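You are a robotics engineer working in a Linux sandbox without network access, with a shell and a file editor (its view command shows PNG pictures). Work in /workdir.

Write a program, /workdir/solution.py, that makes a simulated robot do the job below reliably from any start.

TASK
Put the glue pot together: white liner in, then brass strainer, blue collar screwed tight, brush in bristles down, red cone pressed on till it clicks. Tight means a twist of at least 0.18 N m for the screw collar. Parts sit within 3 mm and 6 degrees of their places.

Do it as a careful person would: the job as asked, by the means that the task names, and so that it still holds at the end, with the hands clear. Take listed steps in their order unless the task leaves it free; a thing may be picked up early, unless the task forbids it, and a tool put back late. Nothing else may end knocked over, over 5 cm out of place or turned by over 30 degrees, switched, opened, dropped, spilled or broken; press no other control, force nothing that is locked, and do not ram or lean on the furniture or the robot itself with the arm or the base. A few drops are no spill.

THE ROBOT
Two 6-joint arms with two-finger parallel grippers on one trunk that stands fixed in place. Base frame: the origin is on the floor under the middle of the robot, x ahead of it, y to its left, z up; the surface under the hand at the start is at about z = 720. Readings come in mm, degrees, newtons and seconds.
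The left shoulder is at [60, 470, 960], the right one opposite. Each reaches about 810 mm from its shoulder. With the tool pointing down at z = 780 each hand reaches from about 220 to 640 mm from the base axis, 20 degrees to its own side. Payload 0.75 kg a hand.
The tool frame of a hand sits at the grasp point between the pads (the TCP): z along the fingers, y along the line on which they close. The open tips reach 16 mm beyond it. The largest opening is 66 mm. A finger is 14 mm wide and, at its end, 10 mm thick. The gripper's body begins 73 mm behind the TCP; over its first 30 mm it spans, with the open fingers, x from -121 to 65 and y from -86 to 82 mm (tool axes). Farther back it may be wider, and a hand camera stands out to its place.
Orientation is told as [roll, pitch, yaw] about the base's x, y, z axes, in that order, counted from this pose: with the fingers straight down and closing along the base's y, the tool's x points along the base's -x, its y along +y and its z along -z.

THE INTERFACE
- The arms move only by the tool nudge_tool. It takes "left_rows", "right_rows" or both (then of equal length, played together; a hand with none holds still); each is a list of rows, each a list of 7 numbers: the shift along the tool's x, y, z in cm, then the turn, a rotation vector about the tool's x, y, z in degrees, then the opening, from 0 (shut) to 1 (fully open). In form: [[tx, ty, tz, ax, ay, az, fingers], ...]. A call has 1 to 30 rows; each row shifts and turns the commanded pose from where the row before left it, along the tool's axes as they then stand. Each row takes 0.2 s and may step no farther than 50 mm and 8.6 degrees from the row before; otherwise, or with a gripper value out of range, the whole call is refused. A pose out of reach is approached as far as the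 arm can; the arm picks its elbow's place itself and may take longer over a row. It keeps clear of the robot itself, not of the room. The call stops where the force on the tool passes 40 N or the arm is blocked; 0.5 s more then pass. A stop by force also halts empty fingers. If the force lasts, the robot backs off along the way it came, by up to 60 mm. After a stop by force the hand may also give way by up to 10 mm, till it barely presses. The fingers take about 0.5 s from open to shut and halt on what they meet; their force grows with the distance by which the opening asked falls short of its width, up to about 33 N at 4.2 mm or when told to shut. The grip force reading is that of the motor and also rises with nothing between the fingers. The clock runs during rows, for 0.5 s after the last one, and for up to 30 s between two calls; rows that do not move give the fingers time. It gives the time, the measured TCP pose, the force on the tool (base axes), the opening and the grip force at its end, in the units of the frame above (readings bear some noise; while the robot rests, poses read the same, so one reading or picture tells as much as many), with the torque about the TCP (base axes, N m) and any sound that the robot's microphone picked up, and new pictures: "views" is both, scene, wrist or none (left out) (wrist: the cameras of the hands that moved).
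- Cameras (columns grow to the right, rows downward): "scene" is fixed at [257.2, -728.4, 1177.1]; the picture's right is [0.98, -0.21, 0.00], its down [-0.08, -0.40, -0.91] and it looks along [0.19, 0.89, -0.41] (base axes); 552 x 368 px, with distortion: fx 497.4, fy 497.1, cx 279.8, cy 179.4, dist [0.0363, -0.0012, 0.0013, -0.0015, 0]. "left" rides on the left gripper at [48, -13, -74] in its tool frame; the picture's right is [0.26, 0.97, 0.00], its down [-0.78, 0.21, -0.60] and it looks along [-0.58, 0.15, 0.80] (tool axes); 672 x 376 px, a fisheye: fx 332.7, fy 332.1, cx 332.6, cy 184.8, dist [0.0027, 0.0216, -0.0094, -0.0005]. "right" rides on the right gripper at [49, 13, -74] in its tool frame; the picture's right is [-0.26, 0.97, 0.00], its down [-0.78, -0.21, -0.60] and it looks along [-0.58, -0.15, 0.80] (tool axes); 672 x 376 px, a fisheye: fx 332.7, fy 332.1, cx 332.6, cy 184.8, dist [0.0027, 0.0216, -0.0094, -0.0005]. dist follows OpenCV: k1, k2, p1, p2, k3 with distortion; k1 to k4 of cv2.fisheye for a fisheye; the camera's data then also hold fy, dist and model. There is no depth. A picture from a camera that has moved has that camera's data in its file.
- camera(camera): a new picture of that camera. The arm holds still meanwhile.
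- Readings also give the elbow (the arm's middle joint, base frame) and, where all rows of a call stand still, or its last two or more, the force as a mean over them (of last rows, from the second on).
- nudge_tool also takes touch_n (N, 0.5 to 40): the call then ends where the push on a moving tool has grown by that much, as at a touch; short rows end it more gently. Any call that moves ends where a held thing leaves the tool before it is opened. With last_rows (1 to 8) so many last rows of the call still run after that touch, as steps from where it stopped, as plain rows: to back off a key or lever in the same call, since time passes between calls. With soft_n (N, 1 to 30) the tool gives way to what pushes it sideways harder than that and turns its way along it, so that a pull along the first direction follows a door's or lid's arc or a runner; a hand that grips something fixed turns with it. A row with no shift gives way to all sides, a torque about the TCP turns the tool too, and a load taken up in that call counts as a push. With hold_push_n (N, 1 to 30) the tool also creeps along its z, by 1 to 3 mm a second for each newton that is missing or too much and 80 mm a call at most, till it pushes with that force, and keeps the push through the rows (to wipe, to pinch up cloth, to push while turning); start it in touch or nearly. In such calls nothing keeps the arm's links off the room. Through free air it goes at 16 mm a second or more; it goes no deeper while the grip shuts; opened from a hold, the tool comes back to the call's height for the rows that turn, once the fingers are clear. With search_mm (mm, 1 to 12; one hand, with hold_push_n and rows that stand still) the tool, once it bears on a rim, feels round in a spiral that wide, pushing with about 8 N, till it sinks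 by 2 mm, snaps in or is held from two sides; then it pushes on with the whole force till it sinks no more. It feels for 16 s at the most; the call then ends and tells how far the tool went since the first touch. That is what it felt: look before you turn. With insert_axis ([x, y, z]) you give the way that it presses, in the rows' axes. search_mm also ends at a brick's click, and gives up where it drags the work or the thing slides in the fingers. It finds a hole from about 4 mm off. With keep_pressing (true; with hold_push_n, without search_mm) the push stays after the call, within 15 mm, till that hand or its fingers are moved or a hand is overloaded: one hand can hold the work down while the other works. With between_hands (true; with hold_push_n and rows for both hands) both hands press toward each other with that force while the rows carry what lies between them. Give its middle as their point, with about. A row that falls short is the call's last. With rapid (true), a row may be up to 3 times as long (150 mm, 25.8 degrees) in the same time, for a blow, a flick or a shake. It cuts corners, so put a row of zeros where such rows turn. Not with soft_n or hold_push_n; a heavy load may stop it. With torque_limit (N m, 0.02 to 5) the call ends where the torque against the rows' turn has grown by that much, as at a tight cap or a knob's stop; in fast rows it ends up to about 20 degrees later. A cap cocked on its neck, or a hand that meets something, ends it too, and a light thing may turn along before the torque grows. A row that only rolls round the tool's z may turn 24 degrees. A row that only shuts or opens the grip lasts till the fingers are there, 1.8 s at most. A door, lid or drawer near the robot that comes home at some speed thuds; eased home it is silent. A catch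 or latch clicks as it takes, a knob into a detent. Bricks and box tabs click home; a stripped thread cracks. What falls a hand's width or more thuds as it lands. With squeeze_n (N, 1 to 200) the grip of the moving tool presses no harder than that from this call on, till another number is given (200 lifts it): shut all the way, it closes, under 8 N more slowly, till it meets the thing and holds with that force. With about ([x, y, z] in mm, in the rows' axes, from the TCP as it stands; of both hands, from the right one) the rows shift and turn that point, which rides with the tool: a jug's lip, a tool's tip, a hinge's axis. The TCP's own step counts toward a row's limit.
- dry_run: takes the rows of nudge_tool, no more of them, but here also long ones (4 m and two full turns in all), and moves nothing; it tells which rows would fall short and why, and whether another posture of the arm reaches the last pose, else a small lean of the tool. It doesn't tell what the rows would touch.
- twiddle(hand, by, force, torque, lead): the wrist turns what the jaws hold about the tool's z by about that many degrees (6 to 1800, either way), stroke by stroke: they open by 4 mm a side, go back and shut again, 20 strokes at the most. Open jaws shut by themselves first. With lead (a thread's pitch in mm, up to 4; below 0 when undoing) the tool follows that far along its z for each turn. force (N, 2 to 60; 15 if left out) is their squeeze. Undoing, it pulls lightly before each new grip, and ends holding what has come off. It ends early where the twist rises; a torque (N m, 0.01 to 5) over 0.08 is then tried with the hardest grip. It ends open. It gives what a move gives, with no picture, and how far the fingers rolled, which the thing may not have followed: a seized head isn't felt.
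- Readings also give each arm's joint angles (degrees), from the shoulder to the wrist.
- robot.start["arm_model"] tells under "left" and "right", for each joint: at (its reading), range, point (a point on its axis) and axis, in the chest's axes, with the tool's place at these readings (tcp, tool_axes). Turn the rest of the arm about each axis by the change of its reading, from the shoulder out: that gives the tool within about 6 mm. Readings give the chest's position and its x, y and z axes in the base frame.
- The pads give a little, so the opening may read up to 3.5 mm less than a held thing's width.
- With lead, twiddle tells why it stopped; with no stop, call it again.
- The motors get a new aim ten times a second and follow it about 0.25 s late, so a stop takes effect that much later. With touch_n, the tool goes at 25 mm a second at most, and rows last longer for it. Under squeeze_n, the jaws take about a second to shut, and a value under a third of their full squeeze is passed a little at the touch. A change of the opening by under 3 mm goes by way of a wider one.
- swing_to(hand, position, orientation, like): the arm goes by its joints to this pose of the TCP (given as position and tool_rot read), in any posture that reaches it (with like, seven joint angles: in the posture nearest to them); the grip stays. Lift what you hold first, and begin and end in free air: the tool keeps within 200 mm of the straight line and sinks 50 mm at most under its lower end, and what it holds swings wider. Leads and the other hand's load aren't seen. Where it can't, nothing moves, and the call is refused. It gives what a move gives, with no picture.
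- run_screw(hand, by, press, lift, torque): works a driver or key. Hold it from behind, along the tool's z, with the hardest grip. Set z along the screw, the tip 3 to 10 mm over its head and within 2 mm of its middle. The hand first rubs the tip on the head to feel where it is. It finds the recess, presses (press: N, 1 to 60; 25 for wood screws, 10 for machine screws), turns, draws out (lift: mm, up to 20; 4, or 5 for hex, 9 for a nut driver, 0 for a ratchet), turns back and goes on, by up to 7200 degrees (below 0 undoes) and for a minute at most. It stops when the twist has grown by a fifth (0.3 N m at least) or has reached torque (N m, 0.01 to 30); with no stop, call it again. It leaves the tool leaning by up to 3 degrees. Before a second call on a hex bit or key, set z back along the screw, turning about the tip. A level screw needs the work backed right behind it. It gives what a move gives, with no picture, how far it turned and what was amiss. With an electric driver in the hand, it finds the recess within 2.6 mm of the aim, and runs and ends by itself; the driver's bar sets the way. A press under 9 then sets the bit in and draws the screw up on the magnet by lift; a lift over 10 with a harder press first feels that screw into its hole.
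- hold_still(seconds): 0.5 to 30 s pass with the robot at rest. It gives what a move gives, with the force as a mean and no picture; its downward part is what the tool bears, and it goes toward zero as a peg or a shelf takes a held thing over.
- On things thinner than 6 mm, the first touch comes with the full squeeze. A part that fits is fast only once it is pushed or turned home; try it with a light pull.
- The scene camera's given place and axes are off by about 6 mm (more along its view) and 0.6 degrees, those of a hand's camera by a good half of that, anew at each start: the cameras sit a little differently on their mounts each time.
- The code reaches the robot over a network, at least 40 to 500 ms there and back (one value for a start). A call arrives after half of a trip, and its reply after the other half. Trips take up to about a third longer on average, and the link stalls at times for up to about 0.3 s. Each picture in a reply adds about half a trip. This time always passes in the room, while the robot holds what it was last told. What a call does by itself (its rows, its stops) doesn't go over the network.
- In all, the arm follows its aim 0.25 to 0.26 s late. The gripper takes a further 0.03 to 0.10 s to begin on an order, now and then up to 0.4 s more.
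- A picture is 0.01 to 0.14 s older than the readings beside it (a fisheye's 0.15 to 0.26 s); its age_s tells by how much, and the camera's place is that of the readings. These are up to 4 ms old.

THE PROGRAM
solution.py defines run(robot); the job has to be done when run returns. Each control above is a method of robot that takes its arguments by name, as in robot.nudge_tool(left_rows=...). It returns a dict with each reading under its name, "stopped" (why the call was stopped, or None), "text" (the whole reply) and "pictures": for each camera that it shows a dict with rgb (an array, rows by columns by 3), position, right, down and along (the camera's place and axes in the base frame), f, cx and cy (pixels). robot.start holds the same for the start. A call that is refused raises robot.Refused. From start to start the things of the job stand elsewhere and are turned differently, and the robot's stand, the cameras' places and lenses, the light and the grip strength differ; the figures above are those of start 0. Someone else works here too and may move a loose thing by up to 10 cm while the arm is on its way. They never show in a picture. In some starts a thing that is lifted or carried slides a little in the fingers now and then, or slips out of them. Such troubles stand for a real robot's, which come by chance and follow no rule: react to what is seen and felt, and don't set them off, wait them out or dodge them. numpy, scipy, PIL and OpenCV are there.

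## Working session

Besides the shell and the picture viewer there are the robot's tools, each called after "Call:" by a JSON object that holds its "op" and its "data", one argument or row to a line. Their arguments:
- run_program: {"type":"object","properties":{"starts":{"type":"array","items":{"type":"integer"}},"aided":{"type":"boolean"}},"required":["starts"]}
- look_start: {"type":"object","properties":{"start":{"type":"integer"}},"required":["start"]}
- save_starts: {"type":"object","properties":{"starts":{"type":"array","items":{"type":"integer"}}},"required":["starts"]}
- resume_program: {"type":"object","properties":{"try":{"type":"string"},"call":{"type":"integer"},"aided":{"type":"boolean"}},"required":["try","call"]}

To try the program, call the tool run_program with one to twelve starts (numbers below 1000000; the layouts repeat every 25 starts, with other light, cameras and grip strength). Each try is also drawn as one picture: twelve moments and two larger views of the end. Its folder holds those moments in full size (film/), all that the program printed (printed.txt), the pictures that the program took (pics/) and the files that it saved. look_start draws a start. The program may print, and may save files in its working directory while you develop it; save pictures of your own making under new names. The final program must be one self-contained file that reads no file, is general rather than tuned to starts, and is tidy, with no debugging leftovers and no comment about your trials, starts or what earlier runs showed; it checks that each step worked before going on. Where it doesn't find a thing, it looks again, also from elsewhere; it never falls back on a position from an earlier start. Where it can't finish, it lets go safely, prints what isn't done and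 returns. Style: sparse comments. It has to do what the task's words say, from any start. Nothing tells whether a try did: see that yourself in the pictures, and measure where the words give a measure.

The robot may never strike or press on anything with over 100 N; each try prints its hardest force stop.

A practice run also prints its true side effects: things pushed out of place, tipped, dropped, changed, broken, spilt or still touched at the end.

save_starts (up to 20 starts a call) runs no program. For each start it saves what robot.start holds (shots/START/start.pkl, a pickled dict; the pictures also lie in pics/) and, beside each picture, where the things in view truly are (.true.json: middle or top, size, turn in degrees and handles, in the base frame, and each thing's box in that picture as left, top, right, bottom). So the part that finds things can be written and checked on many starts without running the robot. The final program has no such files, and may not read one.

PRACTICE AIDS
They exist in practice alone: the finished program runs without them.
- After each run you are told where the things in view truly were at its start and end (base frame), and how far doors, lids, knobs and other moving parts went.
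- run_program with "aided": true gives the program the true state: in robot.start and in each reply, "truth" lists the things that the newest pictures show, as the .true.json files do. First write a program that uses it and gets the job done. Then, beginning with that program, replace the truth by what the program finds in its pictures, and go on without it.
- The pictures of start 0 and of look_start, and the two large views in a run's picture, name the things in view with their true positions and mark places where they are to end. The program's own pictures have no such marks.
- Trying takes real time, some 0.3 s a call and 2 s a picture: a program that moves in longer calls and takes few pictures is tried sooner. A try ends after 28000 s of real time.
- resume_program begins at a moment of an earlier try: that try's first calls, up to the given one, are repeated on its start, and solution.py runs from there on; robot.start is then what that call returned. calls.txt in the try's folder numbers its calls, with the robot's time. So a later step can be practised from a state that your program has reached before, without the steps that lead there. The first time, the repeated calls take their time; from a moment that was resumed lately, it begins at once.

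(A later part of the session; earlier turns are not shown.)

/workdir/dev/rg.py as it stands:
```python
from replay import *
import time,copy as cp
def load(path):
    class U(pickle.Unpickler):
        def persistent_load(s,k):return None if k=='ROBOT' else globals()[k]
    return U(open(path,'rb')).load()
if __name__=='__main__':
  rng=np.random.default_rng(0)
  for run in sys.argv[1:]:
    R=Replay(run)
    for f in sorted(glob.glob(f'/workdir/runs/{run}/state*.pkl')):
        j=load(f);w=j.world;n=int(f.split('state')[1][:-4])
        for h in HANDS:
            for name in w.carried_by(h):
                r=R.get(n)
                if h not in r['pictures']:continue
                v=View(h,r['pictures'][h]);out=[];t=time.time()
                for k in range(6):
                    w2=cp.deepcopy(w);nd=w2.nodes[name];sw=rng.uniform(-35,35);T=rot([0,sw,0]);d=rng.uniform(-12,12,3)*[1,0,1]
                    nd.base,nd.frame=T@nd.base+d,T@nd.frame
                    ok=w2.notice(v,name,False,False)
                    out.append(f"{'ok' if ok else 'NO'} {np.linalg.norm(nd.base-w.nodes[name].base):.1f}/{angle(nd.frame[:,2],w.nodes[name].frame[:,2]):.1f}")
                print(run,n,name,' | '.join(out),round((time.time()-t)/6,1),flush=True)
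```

```bash
cd /workdir; cat src/e_rig.py src/f_plan.py
```

```text
def leaning(heading, tilt):
    """Tool axes with the fingers down, leant by tilt towards the heading."""
    return rot([0, 0, heading]) @ rot([0, -tilt, 0]) @ DOWN


def eased(count):
    return (1 - np.cos(np.pi * np.arange(1, count + 1) / count)) / 2


class Rig:
    """Moves the hands by their true poses and keeps the world up to date."""
    REACH = 592

    def __init__(self, robot):
        self.robot = robot
        self.arms = {hand: Arm(hand, robot.start) for hand in HANDS}
        self.world = World(self.arms, robot.start)
        self.latched = False

    def read(self, reply):
        for hand, arm in self.arms.items():
            position, frame = arm.position, arm.frame
            arm.read(reply)
            self.world.moved(hand, np.linalg.norm(np.r_[arm.position - position, 3 * rotvec(frame.T @ arm.frame)]))
        for word in re.findall(r"\w+", " ".join(re.findall(r"heard:(.*)", reply["text"]))):
            self.latched = word in ("snap", "click") or (self.latched and word != "pop")

    def pictures(self, *cameras):
        hands = [hand for hand in HANDS if hand in cameras]
        views = "wrist" if "scene" not in cameras else "both" if hands else "scene"
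        rows = {hand + "_rows": self.arms[hand].rest(1) for hand in hands or HANDS}
        reply = self.robot.nudge_tool(views=views, **rows)
        self.read(reply)
        return [View(camera, reply["pictures"][camera]) for camera in cameras]

    def look(self, *cameras, wanted=()):
        views = self.pictures(*cameras)
        self.world.absorb(views, wanted)
        return views

    def play(self, hand, rows, **options):
        """Plays the rows, and returns why they were cut short, if they were."""
        for first in range(0, len(rows), 30):
            reply = self.robot.nudge_tool(**{hand + "_rows": rows[first:first + 30]}, **options)
            self.read(reply)
            if reply["stopped"] or "out of reach" in reply["text"]:
                self.arms[hand].resume()
                return reply["stopped"] or "out of reach"
        return None

    def follow(self, hand, path):
        arm = self.arms[hand]
        stop = self.play(hand, arm.follow(path) + arm.rest(1))
        if stop:
            raise Trouble(stop)

    def grip(self, hand, opening):
        arm = self.arms[hand]
        arm.grip = float(np.clip(opening / 66, 0, 1))
        self.play(hand, arm.rest(2))

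    def line(self, hand, start, end, pace, q):
        """Joint angles along the straight way between two poses."""
        shift, turn = end[0] - start[0], rotvec(end[1] @ start[1].T)
        path = []
        for share in eased(1 + int(1.5 * np.linalg.norm(np.r_[shift, 5 * turn]) / pace)):
            frame = rot(share * turn) @ start[1]
            q = self.world.joints_for(hand, self.within_reach(hand, start[0] + share * shift, frame), frame, q)
            path.append(q)
        return path

    def within_reach(self, hand, position, frame):
        chain = self.arms[hand].chain
        out = position + frame @ chain.wrist - chain.shoulder
        excess = np.hypot(*out[:2]) - np.sqrt(max((self.REACH + 8) ** 2 - out[2] ** 2, 0))
        return position - max(excess, 0) * unit(out * [1, 1, 0])

    def shift(self, hand, position, frame, pace=8):
        self.follow(hand, self.line(hand, self.world.pose(hand)[:2], (position, frame), pace, self.arms[hand].q))

    def rise(self, hand, height):
        position, frame, _ = self.world.pose(hand)
        self.shift(hand, position + height * UP, frame, 12)

    def hop(self, hand, position, frame):
        """Comes down on the pose from above, each joint from the same side every time, so that its play is taken up."""
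        world, q = self.world, self.arms[hand].q
        end = world.joints_for(hand, position, frame, q)
        descent = end - world.joints_for(hand, self.within_reach(hand, position + 18 * UP, frame), frame, end)
        top = end - np.where(descent < -0.1, -1, 1) * np.maximum(np.abs(descent), 0.45)
        count = 3 + int(np.abs(top - q).max() / 3)
        self.follow(hand, [*(q + eased(count)[:, None] * (top - q)), *(top + eased(4)[:, None] * (end - top))])

    def press(self, hand, force, way, **options):
        """Pushes straight down, for long enough to go this far."""
        arm, down = self.arms[hand], [float(v) for v in -self.world.pose(hand)[1][2]]
        self.play(hand, arm.rest(min(30, 6 + int(way / 3))), hold_push_n=force, insert_axis=down, **options)
        arm.resume()

    def roll(self, hand, turn, pace, **options):
        """Turns the tool about its own axis, and tells whether the torque has stopped it."""
        arm, count = self.arms[hand], int(np.ceil(abs(turn) / pace))
        stop = self.play(hand, [[0, 0, 0, 0, 0, float(turn / count), arm.grip]] * count, **options)
        arm.resume()
        if stop and "torque" not in stop:
            raise Trouble(stop)
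        return bool(stop)

    def outline(self, hand):
        """Points on the hand and on what it holds, in the tool frame."""
        points = hand_points(max(self.arms[hand].opening, 66 * self.arms[hand].grip))
        for name in self.world.carried_by(hand):
            node = self.world.nodes[name]
            points = np.vstack([points, SHAPES[name].hull @ node.frame.T + node.base])
        return points

    def obstacles(self, spared=()):
        world = self.world
        return [(SHAPES[name], *world.pose(name)[:2]) for name in world.things()
                if name not in spared and world.carrier(name) not in HANDS]

    @staticmethod
    def clearance(points, obstacles, gap=60.0):
        for shape, base, frame in obstacles:
            near = points[np.abs(points - base).max(1) < 180]
            if len(near):
                gap = min(gap, shape.distance((near - base) @ frame).min())
        return gap

    def headroom(self, points):
        """The gap to the table and to the machine, which grows taller towards its back."""
        height, chart = points[:, 2] - self.world.pose("table")[0][2], self.world.chart
        margin = chart.margin(points, machine=True) if chart else np.zeros(len(points))
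        return min(4 * height.min() + 2, np.maximum(margin, height - 120 - np.clip(-60 - margin, 0, 60)).min())

    def withdraw(self, hand):
        """Lifts the hand till it is free to move sideways and to shut its fingers."""
        for _ in range(3):
            position, frame, _ = self.world.pose(hand)
            points, obstacles = np.vstack([self.outline(hand), hand_points(0)]) @ frame.T + position, self.obstacles()
            height = next((h for h in range(0, 100, 5) if self.clearance(points + h * UP, obstacles) > 10), 100)
            if not height:
                return
            self.rise(hand, height + 8)

    def travel(self, hand, position, frame):
        """Goes up, across and down to the pose, no higher than it takes to stay clear of everything."""
        world, arm = self.world, self.arms[hand]
        start, points, obstacles = world.pose(hand)[:2], self.outline(hand), self.obstacles()
        origin, axes = world.pose(other(hand))[:2]
        neighbour = cKDTree(self.outline(other(hand)) @ axes.T + origin)

        def gap(q):
            at, axes, _ = arm.chain.forward(q + world.offsets(hand))
            placed = points @ axes.T + at
            return min(self.clearance(placed, obstacles), self.headroom(placed),
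                       neighbour.query(placed[::5], distance_upper_bound=100)[0].min() - 15)

        best, margin = None, -np.inf
        for level in min(start[0][2], position[2]) + np.arange(0, 260, 20):
            above, beyond = ((np.r_[p[:2], max(p[2], level)], f) for p, f in (start, (position, frame)))
            rise = self.line(hand, start, above, 25, arm.q) if level > start[0][2] else [arm.q]
            top = world.joints_for(hand, self.within_reach(hand, *beyond), frame)
            sink = self.line(hand, beyond, (position, frame), 25, top) if level > position[2] else []
            count = 2 + int(np.abs((top - rise[-1]) * [1, 1, 1, 0.6, 0.6, 0.3]).max() / 2.5)
            across = list(rise[-1] + eased(count)[:, None] * (top - rise[-1]))
            if best and arm.chain.room(across) < 0:
                break
            least = min(map(gap, across[::2] + [top]))
            if least > margin + 1:
                best, margin = rise + across + sink, least
            if margin > (40 if world.carried_by(hand) else 25):
                break
        if margin < 5:
            raise Trouble(f"there is no free way for the {hand} hand")
        self.follow(hand, best)

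    def strain(self, hand, position, frame, rise, leeway=0):
        """How awkward a pose is that has to be left straight upwards; infinite if it is impossible."""
        chain = self.arms[hand].chain
        stretch = max(chain.stretch(position + height * UP, frame) for height in (0, rise))
        if stretch > self.REACH + leeway:
            return np.inf
        low, high = (chain.posture(position + height * UP, frame) for height in (0, rise))
        room, bend = chain.room([low, high]), min(abs(low[4]), abs(high[4]))
        if room < 2.5 or bend < 14 - leeway or low[4] * high[4] < 0 or np.abs(low - high).max() > 50:
            return np.inf
        return (0.25 * max(stretch - 550, 0) + 0.5 * max(28 - bend, 0) + 4 * max(8 - room, 0)
                + 0.08 * abs(low[3]) + 0.03 * abs(low[5]))


Part = namedtuple("Part", "hold width mouth seat")
# The height at which a part is held, its width there, and its foot's height over the pot's as it enters and sits.
PARTS = {
    "pot": Part(hold=55, width=52, mouth=0, seat=0),
    "liner": Part(hold=63, width=50.8, mouth=77, seat=16.8),
    "strainer": Part(hold=64, width=49.6, mouth=87.2, seat=26.2),
    "collar": Part(hold=18, width=59.2, mouth=95.6, seat=69.5),
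    "brush": Part(hold=97, width=15.8, mouth=109.1, seat=30.6),
    "cone": Part(hold=17, width=42, mouth=144.1, seat=100.0),
}
ORDER = ("liner", "strainer", "collar", "brush", "cone")
THREAD, PITCH, SHOULDER = 6.0, 2.0, 29.7
TRUNK_FRONT = 195
PATCHES = np.array(list(product((370, 540), range(-560, 561, 160), [TABLE])))
GRIP = np.array([3.0, 0.0, 6.0])
# A grasp is the angle between tool and part, and a share of the part's height if it is not held at the usual one.
GRASPS = [(tilt, None) for tilt in (*range(-150, 0, 15), *range(0, 60, 5), *range(60, 160, 10))]
LYING_ROLLS = [half + lean for half in (0, 180) for lean in (-20, -10, 0, 10, 20)]
SPARE_GRASPS = list(product((*range(-130, -40, 20), *range(50, 140, 20)), (0.2, 0.4, 0.6)))


def grasp(name, tilt, share):
    """Foot and axis of a part in the frame of a tool that holds it."""
    axis, height = -np.array([np.sin(tilt * RAD), 0, np.cos(tilt * RAD)]), SHAPES[name].height
    hold = share * height if share else min(PARTS[name].hold, height - 24 * (abs(tilt) > 110))
    return GRIP - hold * axis, axis


def wide_open(name):
    return min(66, PARTS[name].width + 20)


def holding_pose(held, base, axis, near):
    """The tool pose closest to near that brings a held part's foot to base and its axis along axis."""
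    axes = turn_onto(near @ held[1], axis) @ near
    return base - axes @ held[0], axes


class Planner:
    """Chooses hands, grasps and resting places. A cost is infinite where a thing cannot be done."""

    def __init__(self, rig):
        self.rig, self.world = rig, rig.world

    def handiest(self, name, hand, held, base, axis, rise=60, spared=()):
        """The cost and the tool axes of the best way to hold the part at this pose, with leeway once it is held."""
        lies, side, leeway = abs(axis[2]) < 0.7, np.array([0.0, 1.0, 0.0]), 6 * (self.world.carrier(name) == hand)
        first = axes_along(axis, np.cross(UP, axis) if lies else side) @ axes_along(held[1], side).T
        frames = [rot(roll * axis) @ first for roll in (LYING_ROLLS if lies else range(0, 360, 10))]
        options = [(self.rig.strain(hand, base - frame @ held[0], frame, rise, leeway) + lean / 2, frame)
                   for frame in frames if (lean := angle(frame[:, 2], -UP)) < 62 + leeway]
        points, obstacles, best = hand_points(wide_open(name)), self.rig.obstacles([name, *spared]), (np.inf, None)
        for cost, frame in sorted(options, key=lambda option: option[0]):
            if cost >= best[0]:
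                break
            placed = (points - held[0]) @ frame.T + base
            gap = min(self.rig.clearance(placed, obstacles), self.rig.headroom(placed))
            free = gap > 4 - leeway / 3 and placed[:, 0].min() > TRUNK_FRONT - leeway
            cost += 0.06 * max(28 - gap, 0) ** 2 if free else np.inf
            if cost < best[0]:
                best = cost, frame
        return best

    def at_pot(self, name, hand, held):
        part = PARTS[name]
        if (GRIP - held[0]) @ held[1] < part.hold - 12:
            return np.inf, None
        return self.handiest(name, hand, held, self.world.pose("pot")[0] + part.seat * UP, UP,
                             part.mouth + 25 - part.seat, self.world.stack())

    def costs(self, name, pose=None, spared=(), grasps=GRASPS):
        """The cost of each hand and grasp, with the part at this pose or else in the pot."""
        def cost(hand, held):
            return self.handiest(name, hand, held, *pose, spared=spared) if pose else self.at_pot(name, hand, held)
        table = np.array([[cost(hand, grasp(name, tilt, share))[0] + 5 * (tilt < 0) for tilt, share in grasps]
                          for hand in HANDS])
        brink = ndimage.binary_dilation(table == np.inf, np.ones((1, 3)))
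        return table + (0 if pose else 10 * brink)

    def free_places(self, name):
        """Roomy places well inside the table's edges: some between the arms, and some before each."""
        obstacles, chart, found = self.rig.obstacles([name]), self.world.chart, []
        places = chart.places[(chart.margin(chart.places) > 60) & (np.abs(chart.places[:, 1]) < 420)]
        room = np.array([self.rig.clearance(place + [[0, 0, 5], [0, 0, 40]], obstacles, 70) for place in places])
        for middle, count in ((0, 5), (220, 8), (-220, 11)):
            for k in np.argsort(np.abs(places[:, 1] - middle) / 5 + places[:, 0] / 6 - room):
                if len(found) < count and all(np.linalg.norm(places[k] - place) > 60 for place in found):
                    found.append(places[k])
        return found

    def stopovers(self, name, frames):
        """Poses on the table where the part is clear of everything else."""
        shape, obstacles = SHAPES[name], self.rig.obstacles([name])
        poses = [(shape.resting(place, frame), frame) for place in self.free_places(name) for frame in frames]
        return [(base, frame[:, 2]) for base, frame in poses
                if self.rig.clearance(shape.hull @ frame.T + base, obstacles) > 12]

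    def detours(self, name):
        """Batches of stopovers, first standing and then lying, each with its grasps' costs and that of the rest."""
        final = self.costs(name)
        for frames in ([np.eye(3)], [SHAPES[name].lying(heading) for heading in range(0, 360, 30)]):
            tables = [(pose, self.costs(name, pose)) for pose in self.stopovers(name, frames)]
            yield [(pose, costs, (costs + final).min()) for pose, costs in tables]

    def choose(self, name, costs, spared=(), grasps=GRASPS):
        """The hand, the part's pose in it and the tool axes for the cheapest grasp."""
        if costs.min() == np.inf:
            raise NoWay(f"no hand has a way to move the {name}", name)
        k, j = np.unravel_index(costs.argmin(), costs.shape)
        held, (base, frame, _) = grasp(name, *grasps[j]), self.world.pose(name)
        return HANDS[k], held, self.handiest(name, HANDS[k], held, base, frame[:, 2], spared=spared)[1]

    def first_to_take(self, name):
        """The part itself, or a loose one beside it that is in the fingers' way."""
        base, frame, _ = self.world.pose(name)
        loose = [part for part in self.world.carried_by("table") if part in ORDER and part != name]
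        return min([name, *loose],
                   key=lambda part: self.costs(name, (base, frame[:, 2]), [part]).min() + 15 * (part != name))

    def pickup(self, name):
        base, frame, _ = self.world.pose(name)
        here = self.costs(name, (base, frame[:, 2]))
        if here.min() < np.inf:
            direct = here + self.costs(name)
            if direct.min() < np.inf:
                return self.choose(name, direct)
            for batch in self.detours(name):
                totals = [here + costs + rest for _, costs, rest in batch]
                if min(map(np.min, totals), default=np.inf) < np.inf:
                    return self.choose(name, min(totals, key=np.min))
        return self.choose(name, self.costs(name, (base, frame[:, 2]), grasps=SPARE_GRASPS), grasps=SPARE_GRASPS)

    def stopover(self, name, hand, held):
        """Where and how to put a held part down: so that it can go on to the pot from there, or else just anywhere."""
        best, dead_end = (np.inf, None, None), 1000
        for batch in self.detours(name):
            for pose, _, rest in batch:
                cost, near = self.handiest(name, hand, held, *pose)
                best = min(best, (cost + min(rest, dead_end), pose, near), key=lambda option: option[0])
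            if best[0] < dead_end:
                break
        if best[0] == np.inf:
            raise Trouble(f"there is no place to put the {name} down")
        return best[1:]

    def upright_hand(self, pot, slack=0):
        """The hand that can stand straight over a pot at this place, if any."""
        stretch, hand = min((self.rig.arms[hand].chain.stretch(pot + 128 * UP, DOWN), hand) for hand in HANDS)
        return hand if stretch < self.rig.REACH + slack else None

    def pot_place(self):
        """The nearest place with room to spare for a hand straight over it, to which the pot can be slid."""
        pot, obstacles = self.world.pose("pot")[0], self.rig.obstacles(self.world.stack())
        for distance in range(10, 200, 5):
            ways = [rot([0, 0, heading])[:, 0] for heading in range(0, 360, 10)]
            options = [(min(self.rig.clearance(SHAPES["pot"].hull + pot + share * distance * way, obstacles)
                            for share in (0.3, 0.6, 1.1)), k)
                       for k, way in enumerate(ways) if self.upright_hand(pot + distance * way, -6)
                       and self.world.chart.margin(pot + distance * way) > 45]
            if options and max(options)[0] > 8:
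                return pot + distance * ways[max(options)[1]]
        raise NoWay("there is no room for the pot within reach", "pot")
```

```bash
cd /workdir; cat src/g_job.py
```

```text
class Job:
    """The steps of the job. Each reads from the world's state what is to be done, so any can be tried again."""

    def __init__(self, robot):
        self.rig = Rig(robot)
        self.world, self.planner = self.rig.world, Planner(self.rig)
        self.start = {camera: View(camera, picture) for camera, picture in robot.start["pictures"].items()}
        self.turned, self.resists = 0.0, False
        self.lost, self.tries = None, 0

    def survey(self):
        """Finds the things, the table, and each hand's camera against its fingers."""
        rig, world, scene = self.rig, self.world, self.start["scene"]
        world.absorb([scene, *(self.start[hand] for hand in HANDS)])
        charted = [scene]
        for hand, arm in sorted(rig.arms.items(), key=lambda item: item[1].side * item[1].position[1]):
            views, openings = [self.start[hand]], [arm.opening]
            for opening, (x, y, z), heading, tilt in ((53, (330, 300, 1050), 0, -35), (38, (370, 200, 990), -40, 0)):
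                arm.grip = opening / 66
                with suppress(Trouble):
                    rig.travel(hand, np.array([x, y * arm.side, z]), leaning(heading * arm.side, tilt))
                views += rig.pictures(hand)
                openings.append(arm.opening)
            world.see_fingers(hand, [copy(view) for view in views], openings)
            world.absorb(views[1:], SHAPES)
            arm.grip = 1.0
            with suppress(Trouble):
                self.stand_by(hand)
            charted += views[1:] + rig.look(hand, wanted=SHAPES)
        if "pot" not in world.nodes:
            self.find("pot")
        scene.eye, scene.axes, _ = world.pose("scene camera")
        world.chart = Chart(world.pose("table")[0][2])
        world.chart.add(charted, rig.obstacles())

    def stand_by(self, hand):
        """Takes the hand out of the way, with its camera on the pot or else on the middle of the table."""
        side = self.rig.arms[hand].side
        pot = self.world.pose("pot")[0] if "pot" in self.world.nodes else PATCHES.mean(0)
        position = np.array([360, side * max(370, side * pot[1] + 300), 990])
        towards = pot + 50 * UP - position
        tilt = np.clip(np.arctan2(np.hypot(*towards[:2]) + 60, 60 - towards[2]) / RAD - 38, 0, 25)
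        if np.linalg.norm(self.world.pose(hand)[0] - position) > 40:
            self.rig.travel(hand, position, leaning(bearing(towards), tilt))

    def spot(self, name, *cameras):
        """Looks for a thing, and for any part that it may have knocked over."""
        world, views = self.world, self.rig.look(*cameras, wanted=[name])
        for part in ORDER:
            if part != name and world.carrier(part) == "table" and not world.shows(part):
                world.seek(views, part)
        return world.shows(name)

    def overlook(self, place):
        """Takes a hand's camera over a place on the table, and returns that hand."""
        rig, world = self.rig, self.world
        hand = min(HANDS, key=lambda hand: (world.carried_by(hand), -rig.arms[hand].side * place[1]))
        frame = leaning(bearing(place - rig.arms[hand].chain.shoulder), 0)
        self.stand_by(other(hand))
        rig.travel(hand, rig.within_reach(hand, place + frame @ [90, 0, -230], frame), frame)
        return hand

    def find(self, name):
        """Looks for a thing from where the hands are, and then over one patch of the table after another."""
        self.lost = None
        if name != "pot":
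            self.world.forget(name)
            self.world.upset.add(name)
        if self.spot(name, *HANDS, "scene"):
            return
        last = min((arm.position for arm in self.rig.arms.values()), key=lambda position: position[2])
        for patch in sorted(PATCHES, key=lambda patch: np.linalg.norm(patch - last)):
            with suppress(Trouble):
                if self.spot(name, self.overlook(patch), "scene"):
                    return
        raise GiveUp(f"the {name} is nowhere to be seen")

    def reconsider(self, name):
        """Looks at a thing for which no way was found, and at its surroundings, each time from another side."""
        rig, world = self.rig, self.world
        hand = self.overlook(world.pose(name)[0] + rot([0, 0, 140 * self.tries]) @ [40, 0, 0])
        world.chart.add(rig.look(hand, wanted=world.carried_by("table")), rig.obstacles())
        if not world.shows(name):
            self.lost = name

    def expect(self, name, place, *cameras):
        """Makes sure that a thing is still about where it was."""
        rig, world = self.rig, self.world
        rig.look(*cameras, wanted=[name])
        if not world.shows(cameras[0]):
            world.unsettle()
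        if not (world.shows(name) and world.shows(cameras[0])):
            rig.look(*HANDS, "scene", wanted=[name])
        if not world.shows(name):
            self.lost = name
            raise Trouble(f"the {name} does not show")
        if np.linalg.norm(world.pose(name)[0] - place) > 15:
            raise Trouble(f"the {name} has moved")

    def has_slipped(self, name):
        return self.rig.arms[self.world.carrier(name)].opening < 0.5 * PARTS[name].width

    def has_swung(self, name, held):
        return angle(held[1], self.held(name)[1]) > 15

    def check_hold(self, name):
        if self.has_slipped(name):
            raise Trouble(f"the {name} has slipped out")

    def recover(self):
        """Gets the hands free after a step has failed, and lets what has fallen come to rest."""
        rig, world = self.rig, self.world
        for hand, arm in rig.arms.items():
            for name in filter(self.has_slipped, world.carried_by(hand)):
                world.forget(name)
                arm.grip = 1.0
                rig.play(hand, arm.rest(25))
            rig.withdraw(hand)

    def miss(self, hand, pose, point):
        """How far a point of the tool is off its goal, across and in height, and how far the tool leans."""
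        (position, frame), (at, axes, _) = pose, self.world.pose(hand)
        miss = position + frame @ point - at - axes @ point
        return np.array([np.hypot(*miss[:2]), abs(miss[2]), np.hypot(*rotvec(frame @ axes.T)[:2])])

    def settle(self, hand, goal, point, tolerance, look):
        """Corrects the hand until this point of the tool is over its goal, and about as high."""
        for attempt in range(8):
            allowed = (tolerance + 0.2 * attempt) * np.array([1, 3, 0.8])
            self.rig.hop(hand, *goal())
            miss = self.miss(hand, goal(), point)
            if attempt and miss[1] > 10:
                raise Trouble(f"something is in the way of the {hand} hand")
            if (miss < allowed).all():
                look()
                if (self.miss(hand, goal(), point) < allowed + [0.3, 1, 0.2]).all():
                    return
        raise Trouble(f"the {hand} hand does not settle")

    def seize(self, name, hand, held, near):
        """Comes down on the thing, square to the line on which the fingers close, and shuts them on it."""
        rig, world = self.rig, self.world
        base, way = world.pose(name)[0], UP - near[2, 1] * near[:, 1]

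        def goal(height):
            foot, axes, _ = world.pose(name)
            return holding_pose(held, foot + height * way / way[2], axes[:, 2], near)

        def look():
            self.expect(name, base, hand)

        self.stand_by(other(hand))
        top = max((SHAPES[part].hull @ world.pose(part)[1][2]).max() + world.pose(part)[0][2]
                  for part in [name, *world.carried_by(name)])
        above = top + 18 - goal(0)[0][2] - near[2] @ GRIP
        rig.arms[hand].grip = wide_open(name) / 66
        position, axes = goal(above + 20)
        rig.travel(hand, rig.within_reach(hand, position - 70 * axes[:, 2] * [1, 1, 0], axes), axes)
        look()
        self.settle(hand, lambda: goal(above), GRIP, 1.5, look)
        rig.shift(hand, *goal(0))
        look()
        if 4 < max(self.miss(hand, goal(0), GRIP)[:2]) < 8:
            rig.shift(hand, *goal(0))
        if max(self.miss(hand, goal(0), GRIP)[:2]) > 6:
            raise Trouble(f"the fingers do not get round the {name}")
        rig.grip(hand, 0)
        if not 0.6 * PARTS[name].width < rig.arms[hand].opening < PARTS[name].width + 9:
            rig.grip(hand, wide_open(name))
            raise Trouble(f"the fingers have missed the {name}")

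    def pick(self, name, hand, held, near):
        self.seize(name, hand, held, near)
        self.world.hand_over(name, hand, [1.5, 1, 1.5, 1.5, 2, 1.5])
        self.rig.rise(hand, 25)
        self.rig.look(hand)

    def let_go(self, name, hand):
        self.rig.grip(hand, wide_open(name))
        self.rig.withdraw(hand)

    def put_down(self, name, hand):
        """Sets a held part down in a free place: by sight, or by feel if it does not show in the hand."""
        rig, world = self.rig, self.world

        def goal(height):
            return holding_pose(self.held(name), base + height * UP, axis, near)

        for _ in range(3):
            held = self.held(name)
            (base, axis), near = self.planner.stopover(name, hand, held)
            rig.travel(hand, *goal(50))
            rig.look(hand)
            self.check_hold(name)
            if not self.has_swung(name, held):
                break
        if world.shows(name):
            self.settle(hand, lambda: goal(5), self.held(name)[0], 3, lambda: None)
        rig.press(hand, 4, 8 if world.shows(name) else 70)
        self.check_hold(name)
        world.set_down(name, *world.pose(name)[:2], 4)
        self.let_go(name, hand)
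        rig.look(hand, wanted=[name])

    def held(self, name):
        node = self.world.nodes[name]
        return node.base, node.frame[:, 2]

    def seating(self, name):
        """How far the part is above its seat and off the pot's axis, and how far it leans."""
        base, frame, _ = self.world.relative(name, "pot")
        middle = base + 0.6 * SHAPES[name].height * frame[:, 2]
        return base[2] - PARTS[name].seat, np.hypot(*middle[:2]), angle(frame[:, 2], UP)

    def sink(self, name, hand):
        """Lets the part down into the pot, and feels its way where it is held up."""
        before, feel = np.inf, {}
        for force in (5, 6, 7, 7, 7):
            height = self.seating(name)[0]
            stuck = height > before - 3
            if height < 14 or (stuck and feel):
                return
            before, feel = height, {"search_mm": min(4 + self.tries, 8)} if stuck else {}
            self.rig.press(hand, force, height, **feel)

    def insert(self, name, hand, near):
        rig, world, part = self.rig, self.world, PARTS[name]
        place, held = world.pose("pot")[0], self.held(name)

        def goal(height):
            base, frame, _ = world.pose("pot")
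            return holding_pose(self.held(name), base + height * frame[:, 2], frame[:, 2], near)

        def look():
            self.check_hold(name)
            self.expect("pot", place, hand, other(hand))
            if not world.shows(name):
                self.lost = name
                raise Trouble(f"the {name} does not show in the hand")
            if self.has_swung(name, held):
                raise Trouble(f"the {name} has swung in the fingers")

        def settle(height, tolerance):
            self.settle(hand, lambda: goal(height), self.held(name)[0], tolerance, look)

        self.stand_by(other(hand))
        rig.travel(hand, *goal(part.mouth + 30))
        look()
        settle(part.mouth + 7, 2 if name == "cone" else 1.1)
        if name == "brush":
            rig.shift(hand, *goal(part.seat + 22))
            settle(part.seat + 2.5, 0.7)
        elif name == "cone":
            rig.shift(hand, *goal(part.seat + 34))
            settle(part.seat + 14, 0.9)
            rig.press(hand, 5, 16)
        else:
            self.sink(name, hand)
        look()
        height, offset, _ = self.seating(name)
        if height > 0.75 * (part.mouth - part.seat) or offset > 10:
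            rig.shift(hand, *goal(part.mouth + 15))
            world.loosen(name, [2] * 6)
            raise Trouble(f"the {name} does not go in")
        loose = {"collar": THREAD, "cone": 1.5}.get(name, 0)
        world.put(name, "pot", (part.seat + loose) * UP, np.eye(3),
                  [2, 2, 1, 0.3, 0.3, 0.1] if name == "brush" else [0.8, 0.8, 1.5, 0.7, 0.7, 0.1])
        self.let_go(name, hand)

    def deliver(self, name):
        hand = self.world.carrier(name)
        self.check_hold(name)
        cost, near = self.planner.at_pot(name, hand, self.held(name))
        if cost < np.inf:
            self.insert(name, hand, near)
        else:
            self.put_down(name, hand)

    def slide_pot(self):
        """Slides the pot to where a hand can stand straight over it."""
        rig, world, spared = self.rig, self.world, self.world.stack()
        name, base = "collar" if "collar" in spared else "pot", world.pose("pot")[0]
        way = self.planner.pot_place() - base
        costs = sum(self.planner.costs(name, (world.pose(name)[0] + shift, UP), spared) for shift in (0, way))
        hand, held, near = self.planner.choose(name, costs, spared)
        self.seize(name, hand, held, near)
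        position, axes, _ = world.pose(hand)
        try:
            rig.shift(hand, position + way, axes, 4)
        finally:
            world.set_down("pot", base + world.pose(hand)[0] - position, np.eye(3), 4)
            self.let_go(name, hand)
        self.expect("pot", base + way, hand, other(hand))

    def hover(self, hand, point, height, frame, tolerance):
        """Brings this point of the tool onto the pot's axis, this high above the pot's foot."""
        place = self.world.pose("pot")[0]

        def goal(higher=0):
            return self.world.pose("pot")[0] + (height + higher) * UP - frame @ point, frame

        def look():
            self.expect("pot", place, hand, other(hand))

        self.stand_by(other(hand))
        self.rig.travel(hand, self.rig.within_reach(hand, *goal(15)), frame)
        self.settle(hand, goal, point, tolerance, look)
        return goal

    def stroke(self, hand, undo):
        """Turns the collar by most of a turn while pressing the pot down. Returns the twist that it then bears."""
        rig, world, arm = self.rig, self.world, self.rig.arms[hand]
        top = PARTS["collar"].seat + self.seating("collar")[0] + SHOULDER
        middle = arm.chain.senses[5] * arm.chain.posture(world.pose("pot")[0] + top * UP, DOWN)[5]
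        heading = middle + (-160 if undo else 160)
        arm.grip = 1.0
        goal = self.hover(hand, np.array([0, 0, 16]), top + 7, leaning(heading, 0), 1.0)
        rig.shift(hand, *goal(-28))
        rig.grip(hand, 0)
        before, twists = arm.q[5], [0.0]
        try:
            if abs(arm.opening - PARTS["collar"].width) > 5:
                raise Trouble("the fingers have missed the collar")
            if undo:
                rig.roll(hand, -min(self.turned + 40, 300), 8, hold_push_n=3)
            else:
                quick = np.clip(850 - self.turned, 0, 300)
                stop = quick and rig.roll(hand, quick, 10, hold_push_n=8, torque_limit=0.2)
                stop = stop or (quick < 300 and rig.roll(hand, 300 - quick, 4, hold_push_n=8, torque_limit=0.2))
                while stop and len(twists) < 16 and twists[-1] < 0.4:
                    rig.roll(hand, 1, 0.5, hold_push_n=8)
                    twists.append(arm.twist)
        finally:
            turn = arm.chain.senses[5] * (arm.q[5] - before)
            self.turned = max(0.0, self.turned + turn)
            world.nodes["collar"].base[2] -= PITCH * turn / 360
            world.loosen("collar", [0.2, 0.2, 1, 0.5, 0.5, 0])
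            world.loosen("pot", [1.5, 1.5, 0, 0, 0, 0])
            self.let_go("collar", hand)
        return max(twists[-1] - 0.1, np.mean(twists[-3:]))

    def tighten(self, hand):
        """Tells whether the collar is down and tight, or else goes on with it. If it resists early, it is undone."""
        height, _, lean = self.inspect("collar")
        if self.resists and height < 2.5 and lean < 4:
            return True
        if height > THREAD + 5 or lean > 12:
            self.retake("collar")
        else:
            self.resists = self.stroke(hand, undo=self.resists) > 0.27
        return False

    def retake(self, name):
        self.tries += 1
        (base, frame, _), spared = self.world.pose(name), self.world.stack()
        costs = self.planner.costs(name) + self.planner.costs(name, (base, frame[:, 2]), spared)
        self.pick(name, *self.planner.choose(name, costs, spared))

    def push_home(self, name, force):
        """Presses on the part's top with the fingertips."""
        rig, world, shape = self.rig, self.world, SHAPES[name]
        pot, top = world.pose("pot")[0], PARTS[name].seat + self.seating(name)[0] + shape.height
        poses = [(hand, leaning(bearing(pot - arm.chain.shoulder), tilt))
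                 for tilt in range(0, 50, 10) for hand, arm in rig.arms.items()]
        hand, frame = min(poses, key=lambda pose: rig.strain(pose[0], pot + (top + 20) * UP, pose[1], 20)
                          + angle(pose[1][:, 2], -UP))
        rig.arms[hand].grip = (10 if name == "cone" else 2 * shape.radius - 12) / 66
        self.hover(hand, np.array([3 + 5 * (frame[2, 0] < -0.1), 0, 16]), top + 7, frame, 1.2)
        rig.press(hand, force, 30)
        world.loosen(name, [0.5, 0.5, 3, 1, 1, 0])
        rig.rise(hand, 30)

    def inspect(self, name):
        """Looks at a part on the pot, if need be with both hands out of the way."""
        rig, world = self.rig, self.world
        rig.look(*HANDS, wanted=["pot", name])
        if not world.shows(name):
            for hand in HANDS:
                self.stand_by(hand)
            rig.look(*HANDS, "scene", wanted=["pot", name])
        if not world.shows(name):
            self.lost = name
            raise Trouble(f"the {name} does not show on the pot")
        return self.seating(name)

    def seat(self, name):
        """Checks a part on the pot, and mends what is amiss. Tells whether nothing was."""
        height, offset, lean = self.inspect(name)
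        sits = abs(height) < 2.2 and offset < min(1.7 + 0.3 * self.tries, 2.6) and lean < 4
        if sits and (name != "cone" or self.rig.latched):
            return True
        if name == "brush" or lean > 15 or (self.tries > 2 and height > 8):
            self.retake(name)
        else:
            self.tries += 1
            self.push_home(name, min(12 + 4 * self.tries, 28) if name == "cone" else 8)
        return False

    def advance(self, name):
        """Takes the next step with a part, and tells whether it now sits as it should."""
        world = self.world
        for thing in ("pot", *ORDER):
            if (hand := world.carrier(thing)) in HANDS and (thing != name or thing == self.lost):
                self.put_down(thing, hand)
            if thing not in world.nodes or thing == self.lost:
                self.find(thing)
        carrier = world.carrier(name)
        hand = self.planner.upright_hand(world.pose("pot")[0], 7 if carrier == "pot" else 0)
        if carrier in HANDS:
            self.deliver(name)
        elif name == "collar" and not hand:
            self.slide_pot()
        elif carrier == "table":
            part = self.planner.first_to_take(name) if self.tries > 1 else name
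            self.pick(part, *self.planner.pickup(part))
        else:
            return self.tighten(hand) if name == "collar" else self.seat(name)
        return False

    def fit(self, name):
        self.tries, self.rig.latched, failure = 0, False, None
        for _ in range(30):
            try:
                if failure:
                    self.recover()
                if isinstance(failure, NoWay):
                    self.reconsider(failure.thing)
                failure = None
                if self.advance(name):
                    return
            except Trouble as trouble:
                print(f"With the {name}: {trouble}.")
                self.tries, failure = self.tries + 1, trouble
            if self.tries > 8:
                break
        raise GiveUp(f"the {name} does not get into its place")

    def leave(self, hand):
        """Puts down what the hand still holds, and takes it clear."""
        self.recover()
        for name in self.world.carried_by(hand):
            self.put_down(name, hand)
        self.stand_by(hand)


def run(robot):
    job, left = Job(robot), list(ORDER)
    try:
        job.survey()
        while left:
            job.fit(left[0])
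            left.pop(0)
    except (GiveUp, Trouble, robot.Refused) as reason:
        print(f"Giving up: {reason}.")
    for hand in sorted(HANDS, key=lambda hand: job.world.pose(hand)[0][2]):
        try:
            job.leave(hand)
        except (Trouble, robot.Refused) as reason:
            print(f"The {hand} hand is not clear: {reason}.")
    print("Not done: " + ", ".join(left) + "." if left else "The glue pot is put together.")
```

```bash
cd /workdir; cp -r src bak/src_039; cat dev/z_dev.py; ls runs | tail -15; cat runs/038_start106/printed.txt | head -30; grep -n "strainer" runs/038_start106/debug.txt | head -70
```

```text
# ---- development wrapper ----
import pickle, time, traceback, os, sys
cv2.setNumThreads(1)
np.set_printoptions(suppress=True, precision=1, linewidth=220)
_NAMES = {'glue pot': 'pot', 'liner': 'liner', 'strainer': 'strainer', 'pot brush': 'brush', 'screw collar': 'collar', 'cone cap': 'cone', 'brush holder': 'holder'}
_LOG = []
_T = {}
_OUT = open('debug.txt', 'w')
_print = print


def print(*a):
    _print(*a, file=_OUT, flush=True)
    if not str(a[0]).startswith(('#', '  ', 'cam ', 'PLAN', 'STEP')): _print(*a)


class _P(pickle.Pickler):
    def persistent_id(s, o):
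        if isinstance(o, type) and globals().get(o.__name__) is o: return o.__name__
        if isinstance(o, _Spy): return 'ROBOT'


def _save(job):
    start, job.start = job.start, None
    _P(open(f'state{len(_LOG) - 1}.pkl', 'wb')).dump(job)
    job.start = start
    print('  STATE', len(_LOG) - 1)


def _load(path, robot):
    class U(pickle.Unpickler):
        def persistent_load(s, k): return robot if k == 'ROBOT' else globals()[k]
    return U(open(path, 'rb')).load()


def _strip(r):
    r = dict(r)
    r['pictures'] = {c: {k: v for k, v in p.items() if k != 'rgb'} for c, p in (r.get('pictures') or {}).items()}
    return r


class _Spy:
    def __init__(s, robot):
        s.robot, s.start, s.Refused, s.n = robot, robot.start, robot.Refused, 0
        _LOG.append(('start', {}, _strip(robot.start)))

    def __getattr__(s, m):
        def call(**kw):
            r = getattr(s.robot, m)(**kw)
            s.n += 1
            _LOG.append((m, kw, _strip(r)))
            for t in r.get('truth') or []:
                if t['name'] in _NAMES: _T[_NAMES[t['name']]] = (s.n, t)
            extra = [l for l in r['text'].split('\n') if l and not l.startswith(('left_', 'right_', 'chest', 'time')) and 'joints allow' not in l and 'camera' not in l]
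            if 'views' not in kw:
                h = kw.get('hand') or ('left' if 'left_rows' in kw else 'right')
                opts = ' '.join(f'{k[:6]}={v}' for k, v in kw.items() if not k.endswith('_rows') and k not in ('hand', 'insert_axis'))
                print(f"#{s.n} t{r['time']} {m[:5]} {h[0]} n{len(kw.get(h + '_rows', []))} {opts or ''} p{np.array(r[h + '_position'])} F{np.array(r[h + '_wrist_force'])} Tz{r[h + '_wrist_torque'][2]} op{r[h + '_opening']}/{r[h + '_finger_force']} {extra or ''}")
            elif extra: print(f'#{s.n}', extra)
            return r
        return call


def _wrap(cls, name, before=None, after=None):
    f = getattr(cls, name)

    def g(self, *a, **k):
        if before: before(self, *a, **k)
        out = f(self, *a, **k)
        if after: after(self, out, *a, **k)
        return out
    setattr(cls, name, g)


_S = []
_wrap(World, 'accept', before=lambda w, s, o, *slacks: _S.append(f"{s.view.camera[0]}:{s.name[:3]}({s.count},{s.match:.2f},{w.surprise(o):.1f})"))
_wrap(World, 'unsettle', before=lambda w: _S.append('UNSETTLE'))
_wrap(World, 'relocate', before=lambda w, s, o: s.name in w.nodes and _S.append(f'STRAY{w.surprise(o):.1f}'))


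def _after_absorb(w, out, views, wanted=()):
    print('    see', f'#{len(_LOG) - 1}', ' '.join(_S)); _S.clear()
    line = []
    for n in w.things():
        node = w.nodes[n]
        b, f, _ = w.pose(n)
        if node.carrier in HANDS or n == 'pot' or n in wanted and len(wanted) < 3 or n in w.carried_by('pot')[-1:]:
            t = ''
            if n in _T and _T[n][0] == len(_LOG) - 1:
                tt = _T[n][1]; t = f" T{(np.array(tt['centre']) - b - f[:, 2] * SHAPES[n].height / 2)}t{tt['tilt']}y{tt['yaw']:.0f}"
            rel = ''
            if node.carrier in HANDS:
                rel = f" in{node.base}{node.frame[:, 2] / RAD}"
                if 'pot' in w.nodes and np.linalg.norm(b[:2] - w.pose('pot')[0][:2]) < 30: rel += f" pot{b - w.pose('pot')[0]}"
            if node.carrier == 'pot': rel = f" at{node.base}"
            line.append(f"{n[:3]}{'*' if w.shows(n) else '?'}{b}{f[:2, 2] / RAD}{rel}{t}")
    print('       ', ' | '.join(line))


_wrap(World, 'absorb', after=_after_absorb)
_wrap(World, 'see_fingers', before=lambda w, h, *a: print('cam before', w.nodes[h + ' camera'].base), after=lambda w, o, h, *a: print('cam after', w.nodes[h + ' camera'].base))
_wrap(Planner, 'choose', after=lambda j, out, n, c, *a, grasps=GRASPS: print('PLAN', n, out[0], 'grasp', grasps[c.argmin() % len(grasps)], 'cost', round(c.min()), 'heading', round(bearing(-out[2][:, 0]))))
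_wrap(Job, 'miss', after=lambda j, out, *a: print('    miss', np.array(out)))
_wrap(Job, 'seating', after=lambda j, out, n: print('    seating', n, np.array(out)))
for _m in 'find pick put_down insert slide_pot stroke push_home'.split():
    _wrap(Job, _m, before=lambda j, *a, _m=_m, **k: print('STEP', _m, *[x for x in a if isinstance(x, str)]))
_wrap(Job, 'advance', after=lambda j, *a, **k: _save(j))
_run = run


def run(robot):
    t0 = time.time()
    spy = _Spy(robot)
    try:
        globals().get('_experiment', _run)(spy)
    except Exception:
        print(traceback.format_exc())
    print('real', round(time.time() - t0), 'cpu', round(time.process_time()), 'calls', spy.n)
    pickle.dump(_LOG, open('log.pkl', 'wb'))
037_start97
037_start98
037_start99
038_start100
038_start101
038_start102
038_start103
038_start104
038_start105
038_start106
038_start107
038_start108
038_start109
038_start110
038_start111
With the strainer: the strainer does not show in the hand.
The glue pot is put together.
real 1000 cpu 189 calls 200
65:PLAN strainer left grasp (0, None) cost 3 heading -70
66:STEP pick strainer left
87:STEP insert strainer left
91:With the strainer: the strainer does not show in the hand.
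92:STEP put_down strainer left
104:STEP find strainer
107:PLAN strainer left grasp (0, None) cost 0 heading -40
108:STEP pick strainer left
127:STEP insert strainer left
136:    seating strainer [69.5  0.6  0.2]
138:    seating strainer [6.1 1.2 0.3]
141:    seating strainer [6.1 1.4 0.4]
147:    seating strainer [-0.3  1.2  0.4]
```

```bash
cd /workdir; ls shots | wc -l; ls shots | sort -n | tr '\n' ' '; ls dev; cat dev/rp4.py; cat dev/rp.py
```

```text
25
0 1 2 3 4 5 6 7 8 9 10 11 12 13 14 15 16 17 18 19 20 21 22 23 24 a.png
arm0.py
b.png
base.py
cal0.py
cal1.py
cal2.py
ch.py
ch2.py
dr.py
e1.py
e50.py
e51.py
e52.py
e53.py
e54.py
ed.py
fc.py
fc2.py
fc3.py
fing0.py
fing1.py
fing2.py
fingD.npy
fingM.npy
fingM2.npy
h1.py
h2.py
h3.py
h4.py
h5.py
h6.py
h7.py
h8.py
kin.py
lag.py
lib.py
m_left_0.png
m_left_1.png
m_left_2.png
m_right_0.png
m_right_1.png
m_right_2.png
m_scene_0.png
m_scene_1.png
m_scene_2.png
mc.py
mont.py
p0.py
p1.py
p8.py
p9.py
poses0.pkl
poses1.pkl
pp.py
q.py
replay.py
rg.py
rows.pkl
rp.py
rp2.py
rp3.py
rp4.py
show.sh
sk.py
sk2.py
sm.py
st.py
sv.py
sv2.py
t1.py
t2.py
top.py
tr.py
truth.py
unused.py
vis0.py
w0.py
z_askew.py
z_blind.py
z_dev.py
z_drop.py
z_over.py
z_ramp.py
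z_x1.py
z_x2.py
# rp4.py RUN...: replays every first look of a find through the current code, against the truth
from rp import *
import re
NM={'cone':'cone cap','brush':'pot brush','collar':'screw collar'}
def test(run,name,last):
    R=Replay(run);sts=sorted(int(f.split('state')[1][:-4]) for f in glob.glob(f'/workdir/runs/{run}/state*.pkl'))
    st=max([s for s in sts if s<last],default=None)
    if st is None:return
    j=load(f'/workdir/runs/{run}/state{st}.pkl');w=j.world
    for n in range(st+1,last+1):
        r=R.get(n);j.rig.read(r);vs=[View(c,p) for c,p in r['pictures'].items()]
        if n>=last-1: w.forget(name);w.upset.add(name)
        t=time.time()
        if vs:w.absorb(vs,[name] if n==last else ['pot'])
    tr={x['name']:x for x in r['truth']};T=tr.get(NM.get(name,name))
    if name in w.nodes:
        b,f,_=w.pose(name);c=b+f[:,2]*SHAPES[name].height/2;tilt=angle(f[:,2],UP)
        e=np.linalg.norm(c-T['centre']) if T else -1
        print(run,name,w.carrier(name),'err',round(e,1),'tilt',round(tilt),T and T['tilt'],'BAD' if not T or e>10 or abs(tilt-T['tilt'])>6 else '',round(time.time()-t),flush=True)
    else:print(run,name,'not found',T and (T['centre'],T['tilt']),flush=True)
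for run in sys.argv[1:]:
    t=open(f'/workdir/runs/{run}/debug.txt').read()
    for name,n in re.findall(r'STEP find (\w+)\n    see #(\d+)',t):
        if name!='pot':test(run,name,int(n))
# rp.py RUN STATE [pictures...]: replays the looks after a saved state through the current code
from rg import *
def show(ims,cols=2):
    while len(ims)%cols:ims.append(0*ims[0])
    h=max(i.shape[0] for i in ims);w=max(i.shape[1] for i in ims)
    ims=[cv2.copyMakeBorder(i,0,h-i.shape[0],0,w-i.shape[1],0) for i in ims]
    cv2.imwrite('/tmp/o.png',np.vstack([np.hstack(ims[k:k+cols]) for k in range(0,len(ims),cols)]))
if __name__=='__main__':
    run,st=sys.argv[1:3];R=Replay(run);j=load(f'/workdir/runs/{run}/state{st}.pkl');w=j.world;ims=[]
    w.forget('liner');w.upset.add('liner')
    for n in range(int(st)+1,42):
        r=R.get(n);j.rig.read(r);vs=[View(c,p) for c,p in r['pictures'].items()]
        if not vs or n<27:continue
        for v in vs:
            if (n,v.camera) in((30,'left'),(34,'left'),(40,'left'),(41,'scene')):
                w.aim_view(v);s=w.track(v,'liner',[3,3,1,2,2,5]);print(n,v.camera,s.count,s.match,s.colour,s.base-w.pose('liner')[0])
                im=big(v,1);paint(im,v,s.outline()[0],s=1);ims.append(im)
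        if n<41:w.absorb(vs,['liner'])
    show(ims)
```

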